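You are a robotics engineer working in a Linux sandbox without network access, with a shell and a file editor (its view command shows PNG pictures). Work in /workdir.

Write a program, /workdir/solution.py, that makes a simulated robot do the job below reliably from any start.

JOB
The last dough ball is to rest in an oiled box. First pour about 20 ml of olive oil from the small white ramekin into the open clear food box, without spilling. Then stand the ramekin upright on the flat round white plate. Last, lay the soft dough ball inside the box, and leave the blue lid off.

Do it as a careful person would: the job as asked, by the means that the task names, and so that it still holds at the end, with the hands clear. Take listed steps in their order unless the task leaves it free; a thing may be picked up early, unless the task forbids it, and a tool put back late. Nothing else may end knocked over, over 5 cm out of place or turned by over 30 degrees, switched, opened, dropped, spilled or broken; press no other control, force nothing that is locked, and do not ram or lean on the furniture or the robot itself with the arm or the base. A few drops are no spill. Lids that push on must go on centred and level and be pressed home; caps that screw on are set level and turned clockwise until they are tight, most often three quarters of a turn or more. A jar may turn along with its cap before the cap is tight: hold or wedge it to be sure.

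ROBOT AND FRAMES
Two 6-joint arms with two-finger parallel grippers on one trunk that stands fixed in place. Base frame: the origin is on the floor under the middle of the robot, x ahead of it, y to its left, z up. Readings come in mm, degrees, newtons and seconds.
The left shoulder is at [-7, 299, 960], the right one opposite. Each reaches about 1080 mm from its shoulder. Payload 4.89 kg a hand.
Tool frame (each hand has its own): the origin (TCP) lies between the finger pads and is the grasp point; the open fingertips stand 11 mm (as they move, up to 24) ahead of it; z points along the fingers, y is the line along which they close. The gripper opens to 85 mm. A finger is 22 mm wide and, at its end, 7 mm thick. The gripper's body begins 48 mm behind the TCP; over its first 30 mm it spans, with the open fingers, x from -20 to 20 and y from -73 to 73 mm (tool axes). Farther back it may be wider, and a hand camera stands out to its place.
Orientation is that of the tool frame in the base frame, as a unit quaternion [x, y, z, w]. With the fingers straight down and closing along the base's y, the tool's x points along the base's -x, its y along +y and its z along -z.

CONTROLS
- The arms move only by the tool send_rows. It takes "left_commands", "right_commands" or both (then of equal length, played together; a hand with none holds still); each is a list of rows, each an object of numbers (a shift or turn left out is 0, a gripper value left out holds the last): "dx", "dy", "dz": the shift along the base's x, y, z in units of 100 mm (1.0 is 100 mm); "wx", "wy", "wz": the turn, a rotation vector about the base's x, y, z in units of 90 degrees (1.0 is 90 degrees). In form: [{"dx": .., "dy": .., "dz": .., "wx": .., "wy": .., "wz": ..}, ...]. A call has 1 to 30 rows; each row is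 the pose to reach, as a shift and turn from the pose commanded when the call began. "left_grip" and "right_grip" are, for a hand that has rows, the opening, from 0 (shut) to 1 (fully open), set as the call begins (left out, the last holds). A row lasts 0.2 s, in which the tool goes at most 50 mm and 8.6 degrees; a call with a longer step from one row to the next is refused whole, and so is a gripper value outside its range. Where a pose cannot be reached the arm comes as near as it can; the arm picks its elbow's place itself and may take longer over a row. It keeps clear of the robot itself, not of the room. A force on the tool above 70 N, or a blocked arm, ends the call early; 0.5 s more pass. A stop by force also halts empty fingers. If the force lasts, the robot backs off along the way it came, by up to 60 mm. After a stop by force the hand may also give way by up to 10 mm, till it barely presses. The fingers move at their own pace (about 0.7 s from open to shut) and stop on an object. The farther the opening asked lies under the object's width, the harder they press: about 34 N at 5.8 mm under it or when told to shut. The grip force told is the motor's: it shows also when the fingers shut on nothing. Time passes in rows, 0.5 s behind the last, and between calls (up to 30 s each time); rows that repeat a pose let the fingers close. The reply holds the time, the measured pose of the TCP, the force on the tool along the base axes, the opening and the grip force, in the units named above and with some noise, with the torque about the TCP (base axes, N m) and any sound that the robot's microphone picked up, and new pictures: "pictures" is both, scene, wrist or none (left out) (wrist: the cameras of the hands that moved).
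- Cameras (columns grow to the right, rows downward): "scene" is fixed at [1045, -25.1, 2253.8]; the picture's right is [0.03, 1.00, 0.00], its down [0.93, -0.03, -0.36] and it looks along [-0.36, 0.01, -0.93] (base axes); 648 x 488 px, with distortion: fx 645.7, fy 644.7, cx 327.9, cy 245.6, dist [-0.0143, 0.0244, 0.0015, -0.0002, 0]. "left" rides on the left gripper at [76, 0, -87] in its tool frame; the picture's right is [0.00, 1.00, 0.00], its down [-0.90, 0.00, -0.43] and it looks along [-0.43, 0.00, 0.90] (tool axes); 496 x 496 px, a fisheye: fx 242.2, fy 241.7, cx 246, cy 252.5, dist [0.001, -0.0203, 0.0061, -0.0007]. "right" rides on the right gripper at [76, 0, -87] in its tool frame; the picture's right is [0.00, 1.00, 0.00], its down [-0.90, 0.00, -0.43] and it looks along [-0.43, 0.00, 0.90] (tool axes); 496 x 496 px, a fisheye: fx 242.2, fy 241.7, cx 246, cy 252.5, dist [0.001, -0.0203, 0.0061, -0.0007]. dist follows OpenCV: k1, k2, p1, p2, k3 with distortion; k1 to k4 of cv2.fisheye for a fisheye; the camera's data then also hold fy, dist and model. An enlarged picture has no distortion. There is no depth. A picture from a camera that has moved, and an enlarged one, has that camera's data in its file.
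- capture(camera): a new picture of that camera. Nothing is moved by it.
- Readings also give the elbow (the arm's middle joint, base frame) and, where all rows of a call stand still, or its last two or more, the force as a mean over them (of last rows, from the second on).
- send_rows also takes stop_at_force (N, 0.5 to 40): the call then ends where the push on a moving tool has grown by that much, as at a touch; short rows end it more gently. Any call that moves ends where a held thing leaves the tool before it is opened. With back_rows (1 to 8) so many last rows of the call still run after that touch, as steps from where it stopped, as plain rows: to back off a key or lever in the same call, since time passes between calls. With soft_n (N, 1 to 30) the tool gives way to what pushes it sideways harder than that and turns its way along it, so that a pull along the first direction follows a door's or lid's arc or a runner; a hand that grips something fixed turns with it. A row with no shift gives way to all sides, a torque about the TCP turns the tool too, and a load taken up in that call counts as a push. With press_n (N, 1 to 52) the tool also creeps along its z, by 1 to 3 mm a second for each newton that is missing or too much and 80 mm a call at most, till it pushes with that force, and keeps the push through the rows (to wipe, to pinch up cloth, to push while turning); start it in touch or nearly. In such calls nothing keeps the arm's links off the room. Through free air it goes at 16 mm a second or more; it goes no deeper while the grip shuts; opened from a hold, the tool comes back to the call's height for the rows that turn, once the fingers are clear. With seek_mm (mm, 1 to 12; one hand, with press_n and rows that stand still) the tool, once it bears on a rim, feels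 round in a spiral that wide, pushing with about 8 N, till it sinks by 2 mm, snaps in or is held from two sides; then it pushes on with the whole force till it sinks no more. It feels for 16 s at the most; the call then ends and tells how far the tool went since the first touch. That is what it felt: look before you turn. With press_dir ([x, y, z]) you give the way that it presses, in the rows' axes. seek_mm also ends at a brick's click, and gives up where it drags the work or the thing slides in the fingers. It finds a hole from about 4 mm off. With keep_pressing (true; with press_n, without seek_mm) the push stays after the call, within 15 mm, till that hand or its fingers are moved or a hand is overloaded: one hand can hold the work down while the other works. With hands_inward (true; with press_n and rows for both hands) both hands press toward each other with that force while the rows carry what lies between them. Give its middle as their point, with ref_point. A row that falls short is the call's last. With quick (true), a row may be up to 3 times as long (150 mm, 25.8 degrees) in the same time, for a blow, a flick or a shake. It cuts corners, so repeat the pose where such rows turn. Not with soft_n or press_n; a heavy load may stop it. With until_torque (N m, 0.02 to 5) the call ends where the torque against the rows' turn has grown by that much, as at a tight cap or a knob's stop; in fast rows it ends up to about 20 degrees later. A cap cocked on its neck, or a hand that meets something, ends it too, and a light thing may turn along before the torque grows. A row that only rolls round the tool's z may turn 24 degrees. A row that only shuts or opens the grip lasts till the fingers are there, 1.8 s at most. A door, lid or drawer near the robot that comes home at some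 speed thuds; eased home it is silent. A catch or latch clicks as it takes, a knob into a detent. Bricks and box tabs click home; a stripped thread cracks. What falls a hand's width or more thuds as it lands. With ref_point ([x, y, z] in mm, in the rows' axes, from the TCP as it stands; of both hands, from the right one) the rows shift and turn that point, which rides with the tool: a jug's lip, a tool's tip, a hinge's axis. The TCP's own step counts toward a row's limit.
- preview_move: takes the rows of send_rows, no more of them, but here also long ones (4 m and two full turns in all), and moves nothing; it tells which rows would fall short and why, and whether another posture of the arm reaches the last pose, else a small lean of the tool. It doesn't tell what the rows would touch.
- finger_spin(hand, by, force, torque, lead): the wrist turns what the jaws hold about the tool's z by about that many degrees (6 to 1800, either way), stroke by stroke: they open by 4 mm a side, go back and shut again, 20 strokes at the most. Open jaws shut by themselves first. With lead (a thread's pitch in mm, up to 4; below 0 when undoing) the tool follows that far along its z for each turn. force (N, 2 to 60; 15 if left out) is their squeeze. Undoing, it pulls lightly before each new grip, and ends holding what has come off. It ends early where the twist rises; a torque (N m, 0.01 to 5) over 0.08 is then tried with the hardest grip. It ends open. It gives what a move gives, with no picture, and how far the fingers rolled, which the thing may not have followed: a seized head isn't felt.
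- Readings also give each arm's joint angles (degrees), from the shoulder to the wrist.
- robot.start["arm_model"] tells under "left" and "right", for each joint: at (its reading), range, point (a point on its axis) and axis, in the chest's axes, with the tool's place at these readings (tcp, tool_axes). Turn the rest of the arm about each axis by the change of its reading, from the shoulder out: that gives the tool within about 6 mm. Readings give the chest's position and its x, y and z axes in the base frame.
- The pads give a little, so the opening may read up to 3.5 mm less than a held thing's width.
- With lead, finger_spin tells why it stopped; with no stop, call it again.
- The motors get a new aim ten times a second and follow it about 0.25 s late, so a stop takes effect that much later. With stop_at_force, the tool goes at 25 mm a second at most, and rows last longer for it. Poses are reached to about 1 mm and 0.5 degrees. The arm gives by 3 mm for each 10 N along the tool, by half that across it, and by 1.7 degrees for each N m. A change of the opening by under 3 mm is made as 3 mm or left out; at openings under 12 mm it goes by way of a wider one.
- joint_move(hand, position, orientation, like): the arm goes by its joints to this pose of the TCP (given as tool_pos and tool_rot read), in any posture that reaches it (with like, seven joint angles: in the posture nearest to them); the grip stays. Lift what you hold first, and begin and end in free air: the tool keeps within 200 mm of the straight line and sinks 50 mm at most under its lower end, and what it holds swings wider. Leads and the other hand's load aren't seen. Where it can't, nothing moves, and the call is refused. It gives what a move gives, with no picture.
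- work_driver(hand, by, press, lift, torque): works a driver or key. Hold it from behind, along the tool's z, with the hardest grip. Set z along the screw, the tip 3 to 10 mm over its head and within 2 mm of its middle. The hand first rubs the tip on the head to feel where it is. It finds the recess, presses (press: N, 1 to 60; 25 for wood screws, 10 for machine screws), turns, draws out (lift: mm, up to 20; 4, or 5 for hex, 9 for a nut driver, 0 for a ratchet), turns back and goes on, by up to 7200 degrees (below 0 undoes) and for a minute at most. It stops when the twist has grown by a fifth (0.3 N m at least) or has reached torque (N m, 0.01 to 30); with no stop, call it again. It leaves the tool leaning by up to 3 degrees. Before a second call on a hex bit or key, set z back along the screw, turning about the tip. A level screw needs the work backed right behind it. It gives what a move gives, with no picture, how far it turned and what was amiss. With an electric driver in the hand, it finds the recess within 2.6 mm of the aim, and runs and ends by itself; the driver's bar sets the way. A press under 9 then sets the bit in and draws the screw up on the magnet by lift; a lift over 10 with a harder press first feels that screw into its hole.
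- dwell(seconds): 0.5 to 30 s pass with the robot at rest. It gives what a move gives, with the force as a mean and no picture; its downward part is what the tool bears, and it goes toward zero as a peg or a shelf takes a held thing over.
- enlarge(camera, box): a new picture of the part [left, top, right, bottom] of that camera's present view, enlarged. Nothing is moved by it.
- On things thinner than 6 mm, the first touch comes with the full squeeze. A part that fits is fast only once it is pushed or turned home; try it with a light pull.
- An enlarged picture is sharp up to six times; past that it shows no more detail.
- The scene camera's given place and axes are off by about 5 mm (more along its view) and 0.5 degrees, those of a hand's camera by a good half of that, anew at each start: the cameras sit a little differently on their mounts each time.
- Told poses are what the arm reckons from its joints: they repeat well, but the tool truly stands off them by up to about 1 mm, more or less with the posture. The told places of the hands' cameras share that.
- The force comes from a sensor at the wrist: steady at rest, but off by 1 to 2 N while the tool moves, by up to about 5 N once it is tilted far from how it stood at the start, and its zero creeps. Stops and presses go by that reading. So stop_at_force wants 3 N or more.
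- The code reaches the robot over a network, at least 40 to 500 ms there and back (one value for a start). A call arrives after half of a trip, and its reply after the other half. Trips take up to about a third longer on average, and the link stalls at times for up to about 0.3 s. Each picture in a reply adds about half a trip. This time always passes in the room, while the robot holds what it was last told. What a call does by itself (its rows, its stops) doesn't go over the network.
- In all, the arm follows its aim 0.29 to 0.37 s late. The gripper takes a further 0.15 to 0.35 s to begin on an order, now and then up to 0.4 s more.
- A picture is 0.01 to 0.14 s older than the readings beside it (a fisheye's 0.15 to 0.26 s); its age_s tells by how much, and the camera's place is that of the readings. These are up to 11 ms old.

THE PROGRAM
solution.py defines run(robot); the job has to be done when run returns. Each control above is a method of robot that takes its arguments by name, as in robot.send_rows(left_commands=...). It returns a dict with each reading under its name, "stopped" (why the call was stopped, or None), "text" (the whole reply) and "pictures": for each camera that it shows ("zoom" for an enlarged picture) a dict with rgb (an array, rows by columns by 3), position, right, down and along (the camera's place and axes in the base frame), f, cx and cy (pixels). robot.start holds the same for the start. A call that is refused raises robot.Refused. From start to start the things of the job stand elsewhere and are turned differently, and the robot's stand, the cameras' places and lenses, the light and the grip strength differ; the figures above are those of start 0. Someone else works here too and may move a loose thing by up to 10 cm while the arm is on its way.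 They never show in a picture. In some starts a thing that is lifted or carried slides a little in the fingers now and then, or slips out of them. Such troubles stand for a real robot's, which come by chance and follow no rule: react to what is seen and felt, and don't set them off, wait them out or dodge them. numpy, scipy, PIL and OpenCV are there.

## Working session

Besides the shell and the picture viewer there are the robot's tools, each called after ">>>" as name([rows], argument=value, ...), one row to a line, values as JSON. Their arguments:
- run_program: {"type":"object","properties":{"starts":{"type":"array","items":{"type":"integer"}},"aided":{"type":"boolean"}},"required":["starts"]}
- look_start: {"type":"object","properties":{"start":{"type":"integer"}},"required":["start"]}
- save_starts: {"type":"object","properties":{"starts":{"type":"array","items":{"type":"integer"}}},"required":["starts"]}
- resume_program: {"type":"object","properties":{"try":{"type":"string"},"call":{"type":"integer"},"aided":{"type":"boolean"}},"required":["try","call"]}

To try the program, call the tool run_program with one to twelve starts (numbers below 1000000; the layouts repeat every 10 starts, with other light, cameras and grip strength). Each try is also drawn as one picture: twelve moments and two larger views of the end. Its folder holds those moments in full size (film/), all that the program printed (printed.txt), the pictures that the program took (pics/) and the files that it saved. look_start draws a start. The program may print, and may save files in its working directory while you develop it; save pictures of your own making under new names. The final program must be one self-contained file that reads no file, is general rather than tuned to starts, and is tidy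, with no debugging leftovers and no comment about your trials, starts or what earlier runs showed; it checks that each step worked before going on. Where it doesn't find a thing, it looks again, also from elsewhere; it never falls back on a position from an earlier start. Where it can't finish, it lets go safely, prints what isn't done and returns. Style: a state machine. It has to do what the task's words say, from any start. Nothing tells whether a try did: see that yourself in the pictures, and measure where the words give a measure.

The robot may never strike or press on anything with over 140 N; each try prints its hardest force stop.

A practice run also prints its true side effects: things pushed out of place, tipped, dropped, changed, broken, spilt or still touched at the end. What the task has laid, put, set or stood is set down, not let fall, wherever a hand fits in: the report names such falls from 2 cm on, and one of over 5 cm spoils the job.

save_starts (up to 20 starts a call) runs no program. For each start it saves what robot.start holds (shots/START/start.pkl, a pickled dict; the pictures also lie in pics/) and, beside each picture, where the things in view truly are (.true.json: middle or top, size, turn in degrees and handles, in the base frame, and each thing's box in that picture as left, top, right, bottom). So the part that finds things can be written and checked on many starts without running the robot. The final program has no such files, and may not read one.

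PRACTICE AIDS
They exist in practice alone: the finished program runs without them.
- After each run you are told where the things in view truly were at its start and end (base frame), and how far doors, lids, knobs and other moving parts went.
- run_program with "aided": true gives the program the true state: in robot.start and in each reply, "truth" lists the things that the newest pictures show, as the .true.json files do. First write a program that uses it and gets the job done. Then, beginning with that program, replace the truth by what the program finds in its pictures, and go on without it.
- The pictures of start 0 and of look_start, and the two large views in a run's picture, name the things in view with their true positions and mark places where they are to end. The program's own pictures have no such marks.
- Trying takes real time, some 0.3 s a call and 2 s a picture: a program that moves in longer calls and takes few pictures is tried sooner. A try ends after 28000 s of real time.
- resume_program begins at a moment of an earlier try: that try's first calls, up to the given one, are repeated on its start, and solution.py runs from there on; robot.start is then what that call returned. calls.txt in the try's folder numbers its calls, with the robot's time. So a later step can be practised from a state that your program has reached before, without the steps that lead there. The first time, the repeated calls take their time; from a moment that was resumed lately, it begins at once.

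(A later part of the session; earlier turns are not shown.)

View /workdir/work/m0.png

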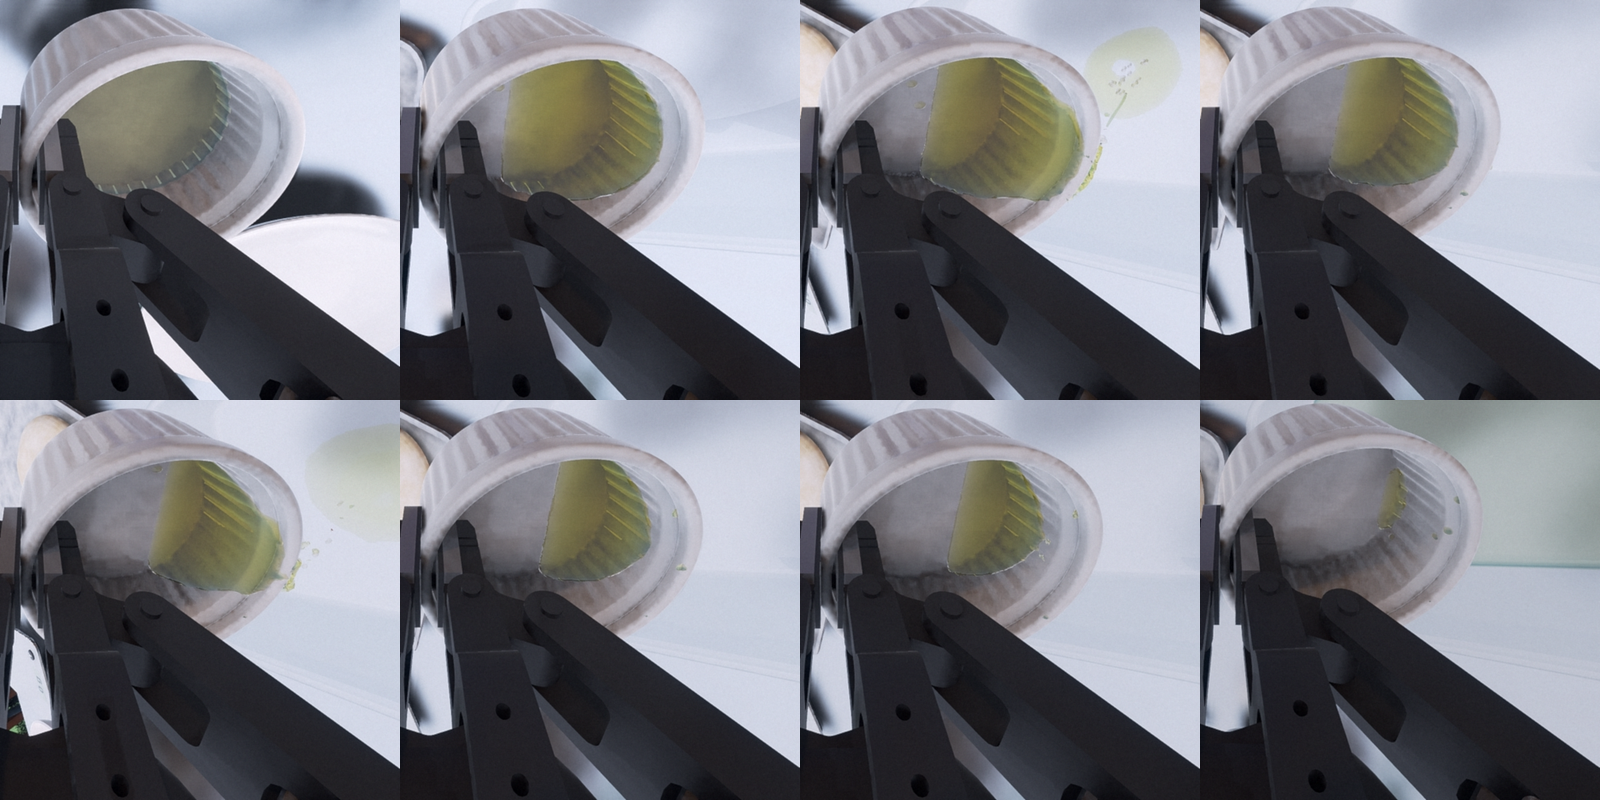

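```bash
mkdir -p /workdir/work/parts; cd /workdir/work/parts
cat > p0_head.py <<'EOF'
"""Oil a food box from a ramekin, stand the ramekin on a plate, lay a dough ball in the box.

Lengths are in mm, angles in degrees and volumes in ml, all in the robot's base frame.
"""
from collections import namedtuple

import cv2
import numpy as np
from scipy import fft, ndimage
from scipy.optimize import brentq, least_squares, minimize
from scipy.spatial.transform import Rotation

OIL_WANTED = 20.0

# The table and the things on it.
TABLE_Z = 900.0
TABLE_MIDDLE, TABLE_HALF = (760.0, 0.0), (400.0, 700.0)
BOX_RIM_Z, BOX_FLOOR_Z = TABLE_Z + 68, TABLE_Z + 3
BOX_RIM, BOX_FLOOR = (86.0, 73.5, 19.0), (81.5, 70.0, 19.0)  # half length, half width, corner
PLATE_RADIUS, PLATE_RIM_Z = 99.0, TABLE_Z + 20
DOUGH_RADIUS, DOUGH_EDGE_Z, DOUGH_TOP_Z = 68.0, TABLE_Z + 17, TABLE_Z + 38

# The ramekin, with heights counted from the top of its rim.
CUP_HEIGHT, CUP_RADIUS, CUP_WALL_RADIUS = 46.0, 44.5, 41.5
CUP_FLOOR, CUP_BORE, CUP_STEP = -38.0, 38.1, -10.3
CUP_OUTER_EDGE, CUP_INNER_EDGE = (43.0, -1.5, 1.5), (40.7, -3.8, -1.5)  # radius, height, rounding

UP = np.array([0.0, 0.0, 1.0])
FINGERS_DOWN = Rotation.from_quat([0, 1, 0, 0])

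Sighting = namedtuple('Sighting', 'xy yaw score')
Cup = namedtuple('Cup', 'rim axis')


def turn(axis, angle):
    return Rotation.from_rotvec(np.asarray(axis, float) * angle, degrees=True)


def unit(v):
    return v / np.linalg.norm(v, axis=-1, keepdims=True)


def heading(angle):
    a = np.radians(angle)
    return np.stack([np.cos(a), np.sin(a), 0 * a], -1)


def bearing(v):
    return float(np.degrees(np.arctan2(v[1], v[0])))


def at_height(xy, z):
    xy = np.asarray(xy, float)[..., :2]
    return np.concatenate([xy, np.full(xy.shape[:-1] + (1,), float(z))], -1)


def gap(a, b):
    return float(np.linalg.norm(np.asarray(a)[:2] - np.asarray(b)[:2]))


def tilt_of(axis):
    return float(np.degrees(np.arccos(np.clip(axis[2], -1, 1))))


def ring(axis, count):
    """Unit vectors all round an axis."""
    first = unit(np.cross(axis, np.eye(3)[np.argmin(np.abs(axis))]))
    angle = np.linspace(0, 2 * np.pi, count, endpoint=False)[:, None]
    return np.cos(angle) * first + np.sin(angle) * np.cross(axis, first)


def blur(image, sigma):
    return cv2.GaussianBlur(image, (0, 0), sigma)


def sample(image, pixels):
    return ndimage.map_coordinates(image, [pixels[..., 1], pixels[..., 0]], order=1, mode='nearest')


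# ---------------------------------------------------------------- pictures

class View:
    """A picture together with its camera's geometry."""

    def __init__(self, picture):
        self.rgb = picture['rgb'].astype(np.float32)
        self.log = np.log(self.rgb + 4)
        self.size = np.array(self.rgb.shape[1::-1])
        self.origin = np.array(picture['position'], float)
        self.axes = np.array([picture[k] for k in ('right', 'down', 'along')], float)
        self.focal = np.array([picture['f'], picture.get('fy', picture['f'])])
        self.centre = np.array([picture['cx'], picture['cy']])
        self.dist = picture.get('dist')
        self.fisheye = picture.get('model') == 'fisheye'

    def project(self, points):
        x, y, z = np.moveaxis((points - self.origin) @ self.axes.T, -1, 0)
        k = self.dist
        if self.fisheye:
            r = np.hypot(x, y) + 1e-9
            t = np.arctan2(r, z)
            scale = t * np.polyval([k[3], k[2], k[1], k[0], 1], t * t) / r
            u, v = x * scale, y * scale
        else:
            z = np.maximum(z, 1e-3)
            u, v = x / z, y / z
            if k is not None:
                r2 = np.minimum(u * u + v * v, 1.5)
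                scale = np.polyval([k[4], k[1], k[0], 1], r2)
                u, v = (u * scale + 2 * k[2] * u * v + k[3] * (r2 + 2 * u * u),
                        v * scale + 2 * k[3] * u * v + k[2] * (r2 + 2 * v * v))
        return self.centre + self.focal * np.stack([u, v], -1)

    def shows(self, pixels):
        inside = ((pixels >= 1) & (pixels <= self.size - 2)).all(-1)
        if self.fisheye:
            inside &= np.linalg.norm(pixels - self.centre, axis=-1) < 0.52 * self.size[0]
        return inside

    def rays(self, pixels):
        """Lines of sight through pixels of a picture without distortion."""
        return unit(at_height((pixels - self.centre) / self.focal, 1) @ self.axes)

    def on_plane(self, pixels, z):
        rays = self.rays(pixels)
        return self.origin + rays * (z - self.origin[2]) / rays[..., 2:]
EOF
cat > p2_cup.py <<'EOF'


# ---------------------------------------------------------------- the ramekin close up

def rim_outline(view, cup, edge, spokes):
    """Pixels and outward image normals of a rounded edge of the rim, as the camera sees it."""
    radius, height, rounding = edge
    spokes = unit(spokes - np.outer(spokes @ cup.axis, cup.axis))
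    core = cup.rim + height * cup.axis + radius * spokes
    across = unit(np.cross(np.cross(cup.axis, spokes), core - view.origin))
    across *= np.sign((across * spokes).sum(1, keepdims=True))
    points = core + rounding * across
    pixels = view.project(points)
    return pixels, unit(view.project(points + across) - pixels)


class RimFit:
    """Fits the ramekin's pose to the inner edge of the near rim and the outer edge of the far rim."""

    def __init__(self, view, guess):
        self.view, self.guess = view, guess
        bright = blur(view.log.mean(-1), 1.2)
        warm = blur(view.log[..., 0] - view.log[..., 2], 1.5)
        self.slopes = [np.gradient(c)[::-1] for c in (bright, warm)]
        dark = ndimage.binary_opening(bright < np.percentile(bright, 90) - 0.85, iterations=2)
        self.clear = (~ndimage.binary_dilation(dark, iterations=4)).astype(np.float32)
        spokes = ring(guess.axis, 180)
        sight = unit(view.origin - guess.rim)
        facing = spokes @ unit(sight - (sight @ guess.axis) * guess.axis)
        self.parts = [(CUP_INNER_EDGE, spokes[facing > 0.15]), (CUP_OUTER_EDGE, spokes[facing < 0.3])]
        self.tilts = ring(guess.axis, 4)[:2]

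    def cup(self, x):
        return Cup(self.guess.rim + x[:3], turn(x[3:] @ self.tilts, 1).apply(self.guess.axis))

    def strength(self, edge, pixels, normals):
        bright, warm = (sample(gx, pixels) * normals[..., 0] + sample(gy, pixels) * normals[..., 1]
                        for gx, gy in self.slopes)
        value = bright if edge is CUP_INNER_EDGE else 0.5 * np.abs(bright) - warm
        return value * sample(self.clear, pixels) * self.view.shows(pixels)

    def marks(self, x, reach):
        """The strongest edge pixel within reach of each outline point."""
        offsets = np.arange(-reach, reach + 0.1, 0.5)
        found = []
        for edge, spokes in self.parts:
            pixels, normals = rim_outline(self.view, self.cup(x), edge, spokes)
            lines = pixels[:, None] + offsets[:, None] * normals[:, None]
            value = self.strength(edge, lines, normals[:, None])
            best = (value * (1 - 0.5 * (offsets / reach) ** 2)).argmax(1)
            rows = np.arange(len(best))
            keep = (value[rows, best] > 0.006) & (sample(self.clear, pixels) > 0.5)
            found.append((edge, spokes[keep], lines[rows, best][keep]))
        return found

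    def misses(self, x, marks):
        cup = self.cup(x)
        outlines = [(rim_outline(self.view, cup, edge, spokes), seen) for edge, spokes, seen in marks]
        return np.concatenate([((seen - pixels) * normals).sum(1) for (pixels, normals), seen in outlines])

    def solve(self, first_reach):
        x = np.zeros(5)
        for reach in (first_reach, first_reach / 2, 8, 4, 3):
            marks = self.marks(x, reach)
            if min(len(seen) for _, _, seen in marks) < 12:
                return self.guess, 0
            x = least_squares(lambda p: np.r_[self.misses(p, marks), 0.05 * reach * p],
                              x, loss='soft_l1', f_scale=reach / 6).x
        return self.cup(x), int((np.abs(self.misses(x, marks)) < 1.2).sum())


def fit_cup(view, guess):
    """The held ramekin's pose, or None where the picture doesn't bear one out."""
    fit = RimFit(view, guess)
    cup, support = max((fit.solve(reach) for reach in (12, 24, 44)), key=lambda result: result[1])
    return cup, support


def oil_volume(tilt, level):
    """Oil in the tilted ramekin with its surface `level` above the middle of the floor."""
    x = (np.arange(200) + 0.5) / 100 * CUP_BORE - CUP_BORE
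    depth = (level + x * np.sin(np.radians(tilt))) / np.cos(np.radians(tilt))
    return float((np.maximum(depth, 0) * 2 * np.sqrt(CUP_BORE ** 2 - x * x)).sum() * CUP_BORE / 1e5)


def oil_levels(view, cup):
    """Height of the oil's edge above the middle of the floor, as seen on the floor and on the wall."""
    pixels = np.stack(np.meshgrid(*(np.arange(n) for n in view.size)), -1).reshape(-1, 2)
    rays = view.rays(pixels)
    eye = view.origin - cup.rim
    eye_up, ray_up = eye @ cup.axis, rays @ cup.axis
    eye_flat, ray_flat = eye - eye_up * cup.axis, rays - np.outer(ray_up, cup.axis)

    def radius_at(height):
        return np.linalg.norm(eye_flat + ray_flat * ((height - eye_up) / ray_up)[:, None], axis=1)

    a, b, c = (ray_flat ** 2).sum(1), ray_flat @ eye_flat, eye_flat @ eye_flat - CUP_BORE ** 2
    to_wall = (np.sqrt(np.maximum(b * b - a * c, 0)) - b) / a
    to_floor = (CUP_FLOOR - eye_up) / ray_up
    hits = view.origin + rays * np.minimum(to_wall, to_floor)[:, None]
    height = hits[:, 2] - (cup.rim + CUP_FLOOR * cup.axis)[2]
    depth = (hits - cup.rim) @ cup.axis

    bright = blur(view.log.mean(-1), 1.0)
    green = blur(view.log[..., 1] - view.log[..., 2], 1.0).ravel()
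    dark = ndimage.binary_opening(bright < np.percentile(bright, 90) - 1.05, iterations=2)
    seen = ~ndimage.binary_dilation(dark, iterations=4).ravel() & (radius_at(-3.0) < CUP_BORE - 1)
    white = np.median(green[(np.abs(radius_at(-1.0) - CUP_WALL_RADIUS) < 1) & ~dark.ravel()])
    wet = green > white + 0.09
    levels = []
    for part in (radius_at(CUP_FLOOR) < CUP_BORE - 3, (depth > CUP_FLOOR + 3) & (depth < CUP_STEP)):
        h, w = height[seen & part], wet[seen & part]
        if min(w.sum(), (~w).sum()) < 300:
            levels.append(None)
            continue
        order = np.argsort(h)
        levels.append(float(h[order][np.cumsum(np.where(w[order], 1, -1)).argmax()]))
    return levels, (wet & seen).reshape(bright.shape), seen.reshape(bright.shape)
EOF
cd /workdir; cat > work/tcup.py <<'EOF'
import sys, pickle, re, time
exec(open('work/parts/p0_head.py').read()); exec(open('work/parts/p2_cup.py').read())
from PIL import Image
np.set_printoptions(suppress=True, precision=1, linewidth=200)
ims=[]
for s,dz in ((0,-4),(10,-8)):
    txt=open(f'runs/007_start{s}/printed.txt').read()
    for n in 'grip lift t0 t10 t20 t30 t38 t44 t50c b50 t56c b56 t62c b62 t68c b68 e0'.split():
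        v=View(pickle.load(open(f'runs/007_start{s}/lz{n}.pkl','rb')))
        t=eval(re.search(r'^%s (\{.*\})'%n,txt,re.M).group(1))
        Cm=np.array([[0,1,0],[-.903,0,-.43],[-.43,0,.903]])
        R=Rotation.from_matrix(v.axes.T@Cm); tcp=v.origin-R.apply([76,0,-87])
        guess=Cup(tcp+R.apply([0,41.5,dz+3]), R.apply(turn([1,0,0],0).apply([0,np.sin(.07),-np.cos(.07)])))
        t0=time.time(); cup,sup=fit_cup(v,guess); t1=time.time()
        lv,wet,seen=oil_levels(v,cup); tl=tilt_of(cup.axis)
        print(s,n,'sup',sup,'tilt %.1f'%tl,t['tilt'],'dc',cup.rim-23*cup.axis-t['centre'],'tool',R.inv().apply(cup.rim-tcp),R.inv().apply(cup.axis)[:2]*57.3,'V',[None if l is None else round(oil_volume(tl,l),1) for l in lv],'%.1fs'%(t1-t0))
        if n in ('lift','t20','b50','b62'):
            im=v.rgb.copy(); 
            e=wet^ndimage.binary_erosion(wet); im[e]=(255,0,255); e=seen^ndimage.binary_erosion(seen); im[e]=(0,255,255)
            for edge,sp in RimFit(v,cup).parts:
                for q in rim_outline(v,cup,edge,sp)[0]: cv2.circle(im,(int(round(q[0])),int(round(q[1]))),1,(255,0,0),-1)
            ims.append(im[:330,:400].astype(np.uint8))
Image.fromarray(np.vstack([np.hstack(ims[:4]),np.hstack(ims[4:])])).save('work/a.png')
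EOF
python3 work/tcup.py
```

```text
0 grip sup 90 tilt 1.5 2 dc [ 0.2 -4.2 -1.4] tool [ 3.4 38.3 -1.8] [-0.6  1.9] V [None, None] 0.2s
0 lift sup 76 tilt 4.6 4 dc [ -4.8   0.2 -10.7] tool [ 0.5 42.8  8.3] [-3.5 -3.2] V [None, 25.4] 0.2s
0 t0 sup 76 tilt 6.0 4 dc [-0.8 -6.5 -2.7] tool [ 4.  38.5  1.6] [-4.6  3.5] V [None, 20.6] 0.2s
0 t10 sup 65 tilt 13.9 14 dc [ 0.  -6.8 -2.1] tool [ 3.9 38.6  1.9] [-4.7  3.1] V [None, 42.6] 0.2s
0 t20 sup 68 tilt 24.0 24 dc [ 0.2 -6.8 -1. ] tool [ 4.  38.6  1.5] [-4.5  3.6] V [34.6, 42.5] 0.2s
0 t30 sup 70 tilt 31.2 34 dc [ 0.2 -6.5 -0.4] tool [ 3.8 37.1  1.4] [-5.5  0.9] V [31.2, 41.5] 0.2s
0 t38 sup 86 tilt 41.3 42 dc [-0.1 -4.9 -0.5] tool [ 3.3 39.   0.9] [-0.6  3.3] V [35.7, 38.0] 0.2s
0 t44 sup 65 tilt 50.6 48 dc [ 5.2 -2.9 -1.8] tool [ 1.1 39.1  4.8] [2.  6.3] V [28.4, None] 0.2s
0 t50c sup 83 tilt 53.2 53 dc [ 0.3 -4.8  0.9] tool [ 3.4 38.9  0.8] [-0.6  3.5] V [22.4, 20.6] 0.2s
0 b50 sup 91 tilt 39.8 39 dc [ 0.5 -5.8  2.2] tool [ 4.1 37.9 -1.1] [-1.   4.4] V [20.5, 20.2] 0.2s
0 t56c sup 80 tilt 59.0 59 dc [-0.1 -3.9  0.6] tool [ 3.2 39.   1. ] [-0.6  3.3] V [16.9, 14.4] 0.2s
0 b56 sup 73 tilt 41.4 39 dc [ 4.  -4.1 -0.4] tool [ 2.1 37.7  2.4] [0.3 6.2] V [11.5, 19.1] 0.1s
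0 t62c sup 82 tilt 66.4 65 dc [-3.1 -5.5  6.8] tool [ 5.1 35.6 -3.9] [-2.2  4.7] V [7.8, 7.3] 0.2s
0 b62 sup 92 tilt 39.7 39 dc [-0.2 -4.7  1.7] tool [ 4.1 37.9 -1. ] [-1.   4.4] V [8.2, 8.3] 0.2s
0 t68c sup 80 tilt 71.9 72 dc [-3.4 -5.   5.5] tool [ 5.3 35.6 -2. ] [-2.9  3.7] V [5.1, 4.3] 0.2s
0 b68 sup 91 tilt 39.2 39 dc [-0.1 -5.2  2.7] tool [ 4.4 37.7  0.1] [-1.9  4.1] V [5.0, 5.1] 0.2s
0 e0 sup 88 tilt 7.8 8 dc [-0.3 -4.3 -1.2] tool [ 3.7 38.7  2.2] [-1.9  2.6] V [0.3, None] 0.2s
10 grip sup 75 tilt 5.9 2 dc [0.3 0.3 0.6] tool [-1.6 42.  -6.8] [-0.5  6.7] V [None, 61.0] 0.2s
10 lift sup 72 tilt 8.1 4 dc [0.4 0.6 0.4] tool [-1.7 42.3 -6.2] [-0.8  7.3] V [None, 40.3] 0.2s
10 t0 sup 70 tilt 5.7 4 dc [-0.9 -0.1  3.8] tool [-0.1 42.7 -7.9] [-0.4  5.3] V [None, 34.4] 0.2s
10 t10 sup 76 tilt 14.6 14 dc [-1.2  2.5  1.7] tool [-1.7 43.1 -6.2] [0.8 4.6] V [None, 47.2] 0.2s
10 t20 sup 58 tilt 20.6 24 dc [-0.4  4.  -0.7] tool [-3.7 41.6 -4.4] [0.2 0.7] V [29.0, 51.7] 0.2s
10 t30 sup 76 tilt 38.0 34 dc [0.4 1.4 0.4] tool [-1.7 42.7 -4.4] [-0.9  8.1] V [32.9, None] 0.2s
10 t38 sup 66 tilt 49.8 42 dc [-2.2 -0.1 10.3] tool [  1.8  39.3 -13.4] [ 2.  11.7] V [29.1, None] 0.2s
10 t44 sup 63 tilt 47.6 48 dc [-1.2  2.2  0.2] tool [-0.9 42.1 -5.1] [0.8 3.5] V [25.5, 32.1] 0.2s
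10 t50c sup 56 tilt 57.2 54 dc [-0.1  4.8 -0.4] tool [-2.5 43.7 -4.4] [3.9 7.4] V [17.3, 19.4] 0.2s
10 b50 sup 67 tilt 43.2 45 dc [-1.   3.1 -0.5] tool [-1.7 41.6 -4.8] [-0.7  2. ] V [16.4, 23.0] 0.2s
10 t56c sup 64 tilt 65.3 60 dc [-4.1  3.   7.2] tool [  0.3  38.5 -10.9] [3.2 8.9] V [5.7, 10.8] 0.2s
10 b56 sup 67 tilt 45.8 44 dc [-2.5  1.7  2.4] tool [-0.8 41.9 -7.6] [0.  5.5] V [11.3, 16.8] 0.2s
10 t62c sup 60 tilt 75.0 66 dc [-7.1  2.8  9. ] tool [  1.8  39.2 -13.4] [ 2.  12.8] V [None, 6.2] 0.2s
10 b62 sup 71 tilt 45.7 44 dc [-6.4 -2.1  6. ] tool [  2.5  40.8 -11. ] [-4.3  5.3] V [8.1, 11.1] 0.2s
10 t68c sup 82 tilt 72.1 72 dc [-10.    1.    4.7] tool [  2.7  39.  -13.5] [-1.9  3.9] V [5.5, 4.6] 0.2s
10 b68 sup 68 tilt 40.6 45 dc [-4.8  2.1 -5.4] tool [-1.7 45.4 -3.4] [-3.5 -1.2] V [8.6, 6.1] 0.2s
10 e0 sup 88 tilt 41.1 41 dc [-5.7  1.6  2.8] tool [ 1.  42.5 -3.2] [-0.   3.4] V [0.6, None] 0.2s
```

View /workdir/work/a.png

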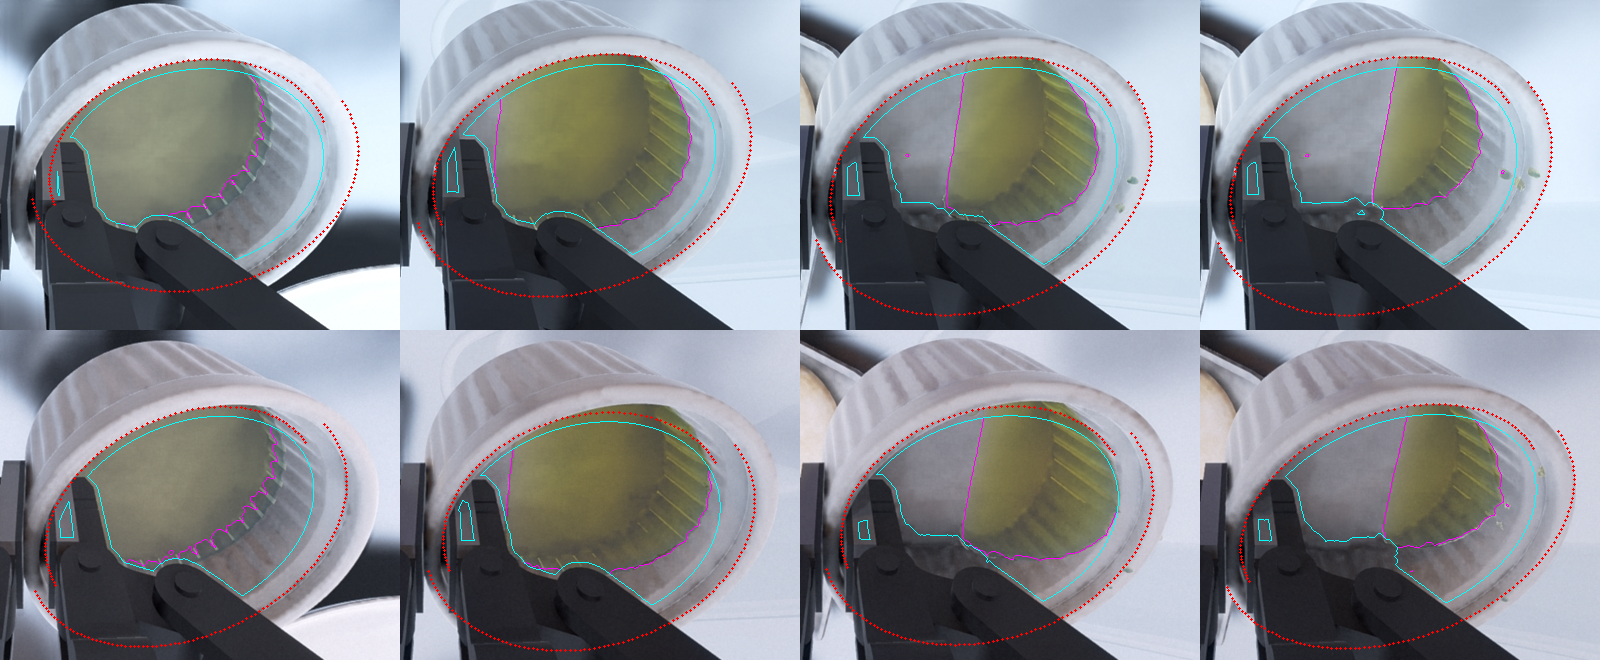

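```bash
cd /workdir; python3 - <<'EOF'
s=open('work/parts/p2_cup.py').read()
a=s.index('    def solve(self'); b=s.index('def oil_volume')
s=s[:a]+'''    def outline(self, x):
        return [rim_outline(self.view, self.cup(x), edge, spokes) for edge, spokes in self.parts]

    def score(self, x):
        return sum(soft(self.strength(edge, *line), 0.012).sum()
                   for (edge, _), line in zip(self.parts, self.outline(x)))

    def rough_poses(self, count):
        """The best of many poses round the guess, judged with a linearised projection."""
        poses = (qmc.Sobol(5, seed=0).random_base2(15) * 2 - 1) * [8, 8, 8, 9, 9]
        steps = [self.outline(step) for step in np.eye(5)]
        total = np.zeros(len(poses))
        for i, (pixels, normals) in enumerate(self.outline(np.zeros(5))):
            rates = np.stack([step[i][0] - pixels for step in steps], -1)
            for start, normal, rate in list(zip(pixels, normals, rates))[::3]:
                places = start + poses @ rate.T
                total += soft(self.strength(self.parts[i][0], places, normal, self.rough_slopes), 0.008)
        return poses[np.argsort(-total)[:count]]

    def refine(self, x):
        for reach in (9, 6, 4, 3):
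            marks = self.marks(x, reach)
            if min(len(seen) for _, _, seen in marks) < 12:
                break
            x = least_squares(lambda p: np.r_[self.misses(p, marks), 0.1 * (p - x)],
                              x, loss='soft_l1', f_scale=reach / 6).x
        return x


def fit_cup(view, guess):
    """The held ramekin's pose, or None where the picture doesn't bear one out."""
    fit = RimFit(view, guess)
    x = max(map(fit.refine, [np.zeros(5), *fit.rough_poses(8)]), key=fit.score)
    return fit.cup(x), fit.score(x)


'''+s[b:]
s=s.replace('''    def strength(self, edge, pixels, normals):''','''    def strength(self, edge, pixels, normals, slopes=None):''').replace("for gx, gy in self.slopes)","for gx, gy in slopes or self.slopes)")
s=s.replace("        dark = ndimage.binary_opening(bright < np.percentile(bright, 90) - 0.85","        self.rough_slopes = [np.gradient(blur(c, 2.5))[::-1] for c in (bright, warm)]\n        dark = ndimage.binary_opening(bright < np.percentile(bright, 90) - 0.85")
open('work/parts/p2_cup.py','w').write(s)
s=open('work/parts/p0_head.py').read()
s=s.replace("import Rotation\n","import Rotation\nfrom scipy.stats import qmc\n").replace("def sample(",'''def soft(value, knee):
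    """Squashes a response into -1..1, so that faint and strong edges count nearly alike."""
    return value / np.hypot(value, knee)


def sample(''')
open('work/parts/p0_head.py','w').write(s)
EOF
sed -i "s/'sup',sup/'sup',round(sup)/" work/tcup.py; python3 work/tcup.py
```

```text
0 grip sup 88 tilt 5.3 2 dc [-0.2 -6.7 -1.8] tool [ 4.2 37.7 -1.3] [-4.7  2.8] V [None, 22.7] 0.9s
0 lift sup 88 tilt 10.8 4 dc [ 5.3 -8.1  3.5] tool [ 4.5 35.2 -5.5] [ 1.2 10.2] V [18.1, 29.5] 0.8s
0 t0 sup 92 tilt 6.0 4 dc [-0.7 -6.6 -2.4] tool [ 4.1 38.4  1.3] [-4.6  3.5] V [None, 19.1] 0.8s
0 t10 sup 82 tilt 14.4 14 dc [ 0.2 -7.1 -1.7] tool [ 4.1 38.5  1.5] [-4.6  3.7] V [None, 42.4] 0.8s
0 t20 sup 78 tilt 23.3 24 dc [ 0.6 -4.5 -0.8] tool [ 3.4 39.1  1. ] [-0.7  3.3] V [35.3, 35.2] 0.8s
0 t30 sup 86 tilt 40.2 34 dc [ 6.8 -8.6 -2.9] tool [ 2.  36.   7.3] [-6.2  9.8] V [26.9, 59.9] 0.8s
0 t38 sup 92 tilt 47.1 42 dc [  5.9 -10.   -2.8] tool [ 2.3 36.5  7.9] [-6.5  8.7] V [24.5, 40.2] 0.8s
0 t44 sup 92 tilt 55.0 48 dc [ 3.  -5.7  7.5] tool [ 4.3 34.8 -1.9] [ 1.  10.7] V [20.3, None] 0.8s
0 t50c sup 93 tilt 60.3 53 dc [ 2.3 -5.4  8.2] tool [ 4.2 34.9 -2.1] [ 2.3 10.5] V [11.3, 18.8] 0.8s
0 b50 sup 81 tilt 39.6 39 dc [ 0.5 -5.8  2.1] tool [ 4.  37.8 -1. ] [-1.2  4.2] V [20.4, 20.7] 0.8s
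0 t56c sup 90 tilt 65.8 59 dc [ 1.7 -4.   7.7] tool [ 3.4 34.9 -1.3] [ 1.9 10. ] V [6.0, 12.1] 0.8s
0 b56 sup 80 tilt 48.0 39 dc [ 8.1 -7.3 -1.8] tool [ 1.4 36.9  7. ] [-3.1 12.6] V [5.4, 29.6] 0.7s
0 t62c sup 92 tilt 66.6 65 dc [ -0.8 -10.1   3.1] tool [ 5.1 36.7  2. ] [-9.4  4.6] V [5.9, 12.8] 0.8s
0 b62 sup 84 tilt 39.7 39 dc [-0.2 -4.8  1.7] tool [ 4.1 37.9 -1. ] [-1.1  4.4] V [8.2, 8.4] 0.8s
0 t68c sup 89 tilt 71.9 72 dc [-3.5 -5.   5.6] tool [ 5.3 35.6 -2.1] [-2.9  3.7] V [5.1, 4.3] 0.8s
0 b68 sup 81 tilt 39.0 39 dc [-0.1 -5.2  2.6] tool [ 4.4 37.7  0.2] [-2.   3.8] V [5.1, 5.0] 0.8s
0 e0 sup 89 tilt 7.8 8 dc [-0.3 -4.3 -1.2] tool [ 3.7 38.7  2.2] [-1.8  2.6] V [0.3, None] 0.8s
10 grip sup 87 tilt 4.1 2 dc [-3.1 -3.6  6.1] tool [  2.2  41.5 -12.4] [-3.7  2.8] V [None, 40.4] 0.9s
10 lift sup 91 tilt 6.2 4 dc [-3.  -3.6  5.9] tool [  2.4  41.7 -11.7] [-4.1  4. ] V [None, 21.2] 0.8s
10 t0 sup 90 tilt 4.1 4 dc [-2.3 -1.2  6.2] tool [  1.4  42.7 -10.4] [-1.   3.6] V [None, 20.7] 0.9s
10 t10 sup 80 tilt 14.4 14 dc [-4.1 -2.4  5.5] tool [  2.   42.2 -10. ] [-3.9  3.9] V [None, 42.4] 0.9s
10 t20 sup 80 tilt 30.5 24 dc [ 7.1  2.  -6.7] tool [-6.8 40.6  4.3] [-2.5 10.5] V [27.9, None] 0.9s
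10 t30 sup 93 tilt 39.1 34 dc [ 1.3 -2.7  1.1] tool [-0.5 40.3 -3.4] [-5.5  8.9] V [25.5, 54.9] 0.8s
10 t38 sup 86 tilt 40.7 42 dc [-5.4 -0.5  5.3] tool [  2.2  40.7 -11.6] [-1.9  2.7] V [32.8, 37.3] 0.9s
10 t44 sup 89 tilt 54.8 48 dc [-3.2 -0.  10. ] tool [  2.6  38.5 -12.2] [ 2.1 10.6] V [19.7, 25.8] 0.9s
10 t50c sup 85 tilt 53.0 54 dc [-7.4  0.4  5. ] tool [  2.8  40.6 -11.2] [-1.7  3.2] V [19.5, 18.5] 0.8s
10 b50 sup 84 tilt 44.1 45 dc [-6.1  0.5  5.1] tool [  2.5  40.6 -11. ] [-2.   2.8] V [18.1, 19.6] 0.9s
10 t56c sup 86 tilt 58.7 60 dc [-7.8  1.3  3.1] tool [  1.9  40.6 -10.9] [-1.2  2.4] V [14.3, 12.9] 0.8s
10 b56 sup 86 tilt 42.3 44 dc [-5.8 -0.1  4.8] tool [  1.7  40.4 -10.9] [-1.9  2. ] V [13.2, 14.3] 0.9s
10 t62c sup 91 tilt 64.1 66 dc [-7.5  1.6  2.5] tool [  1.5  40.5 -10.7] [-1.8  2. ] V [9.4, 7.9] 0.8s
10 b62 sup 84 tilt 42.7 44 dc [-6.  -0.5  5.6] tool [  1.9  40.3 -11.2] [-2.   2.4] V [9.3, 9.3] 0.9s
10 t68c sup 88 tilt 72.3 72 dc [-10.1   0.9   4.8] tool [  2.8  39.  -13.7] [-1.8  4.1] V [5.5, 4.6] 0.9s
10 b68 sup 81 tilt 45.2 45 dc [-6.2  1.1  2.9] tool [  1.   42.4 -10.1] [-0.6  3.6] V [6.8, 5.3] 0.9s
10 e0 sup 89 tilt 51.0 41 dc [-1.8 -5.4  9.1] tool [ 2.6 37.  -3.3] [-6.4 12.8] V [None, 0.1] 0.8s
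```

View /workdir/work/a.png

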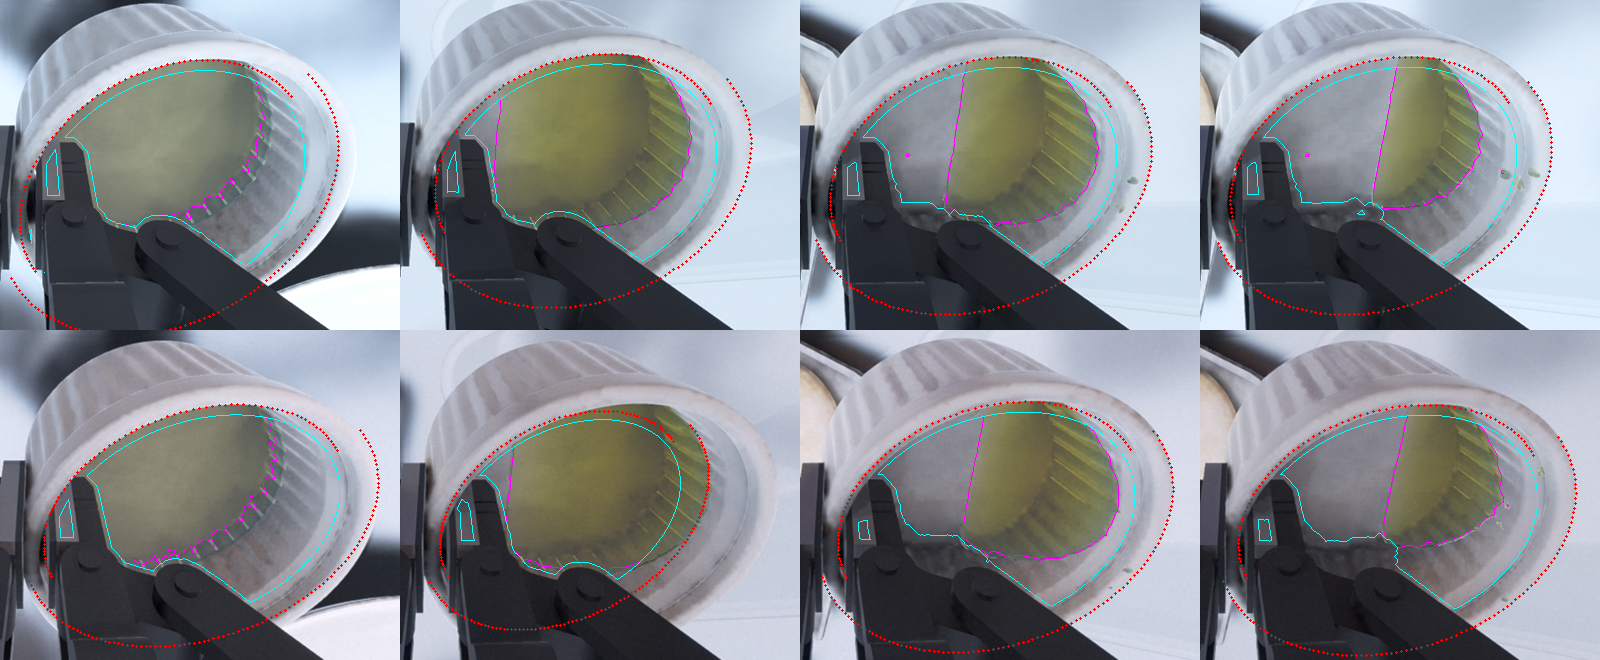

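```bash
cd /workdir; python3 - <<'EOF'
import pickle, numpy as np, cv2
from PIL import Image
rows=[]
for s,n in ((0,'t20'),(10,'t20')):
    p=pickle.load(open(f'runs/007_start{s}/lz{n}.pkl','rb')); f=np.log(p['rgb'][:330,:400].astype(np.float32)+4)
    b=cv2.GaussianBlur(f.mean(-1),(0,0),.8); w=cv2.GaussianBlur(f[...,0]-f[...,2],(0,0),1.5)
    hi=np.percentile(b,90)
    r=[np.clip((b-hi+.7)/.75*255,0,255), np.clip((w-np.median(w[b>hi-.1]))*1200+80,0,255)]
    rows.append(cv2.resize(np.hstack(r).astype(np.uint8),None,fx=2,fy=2,interpolation=cv2.INTER_CUBIC))
Image.fromarray(np.vstack(rows)).save('work/a.png')
EOF
```

```text
(no output)
```

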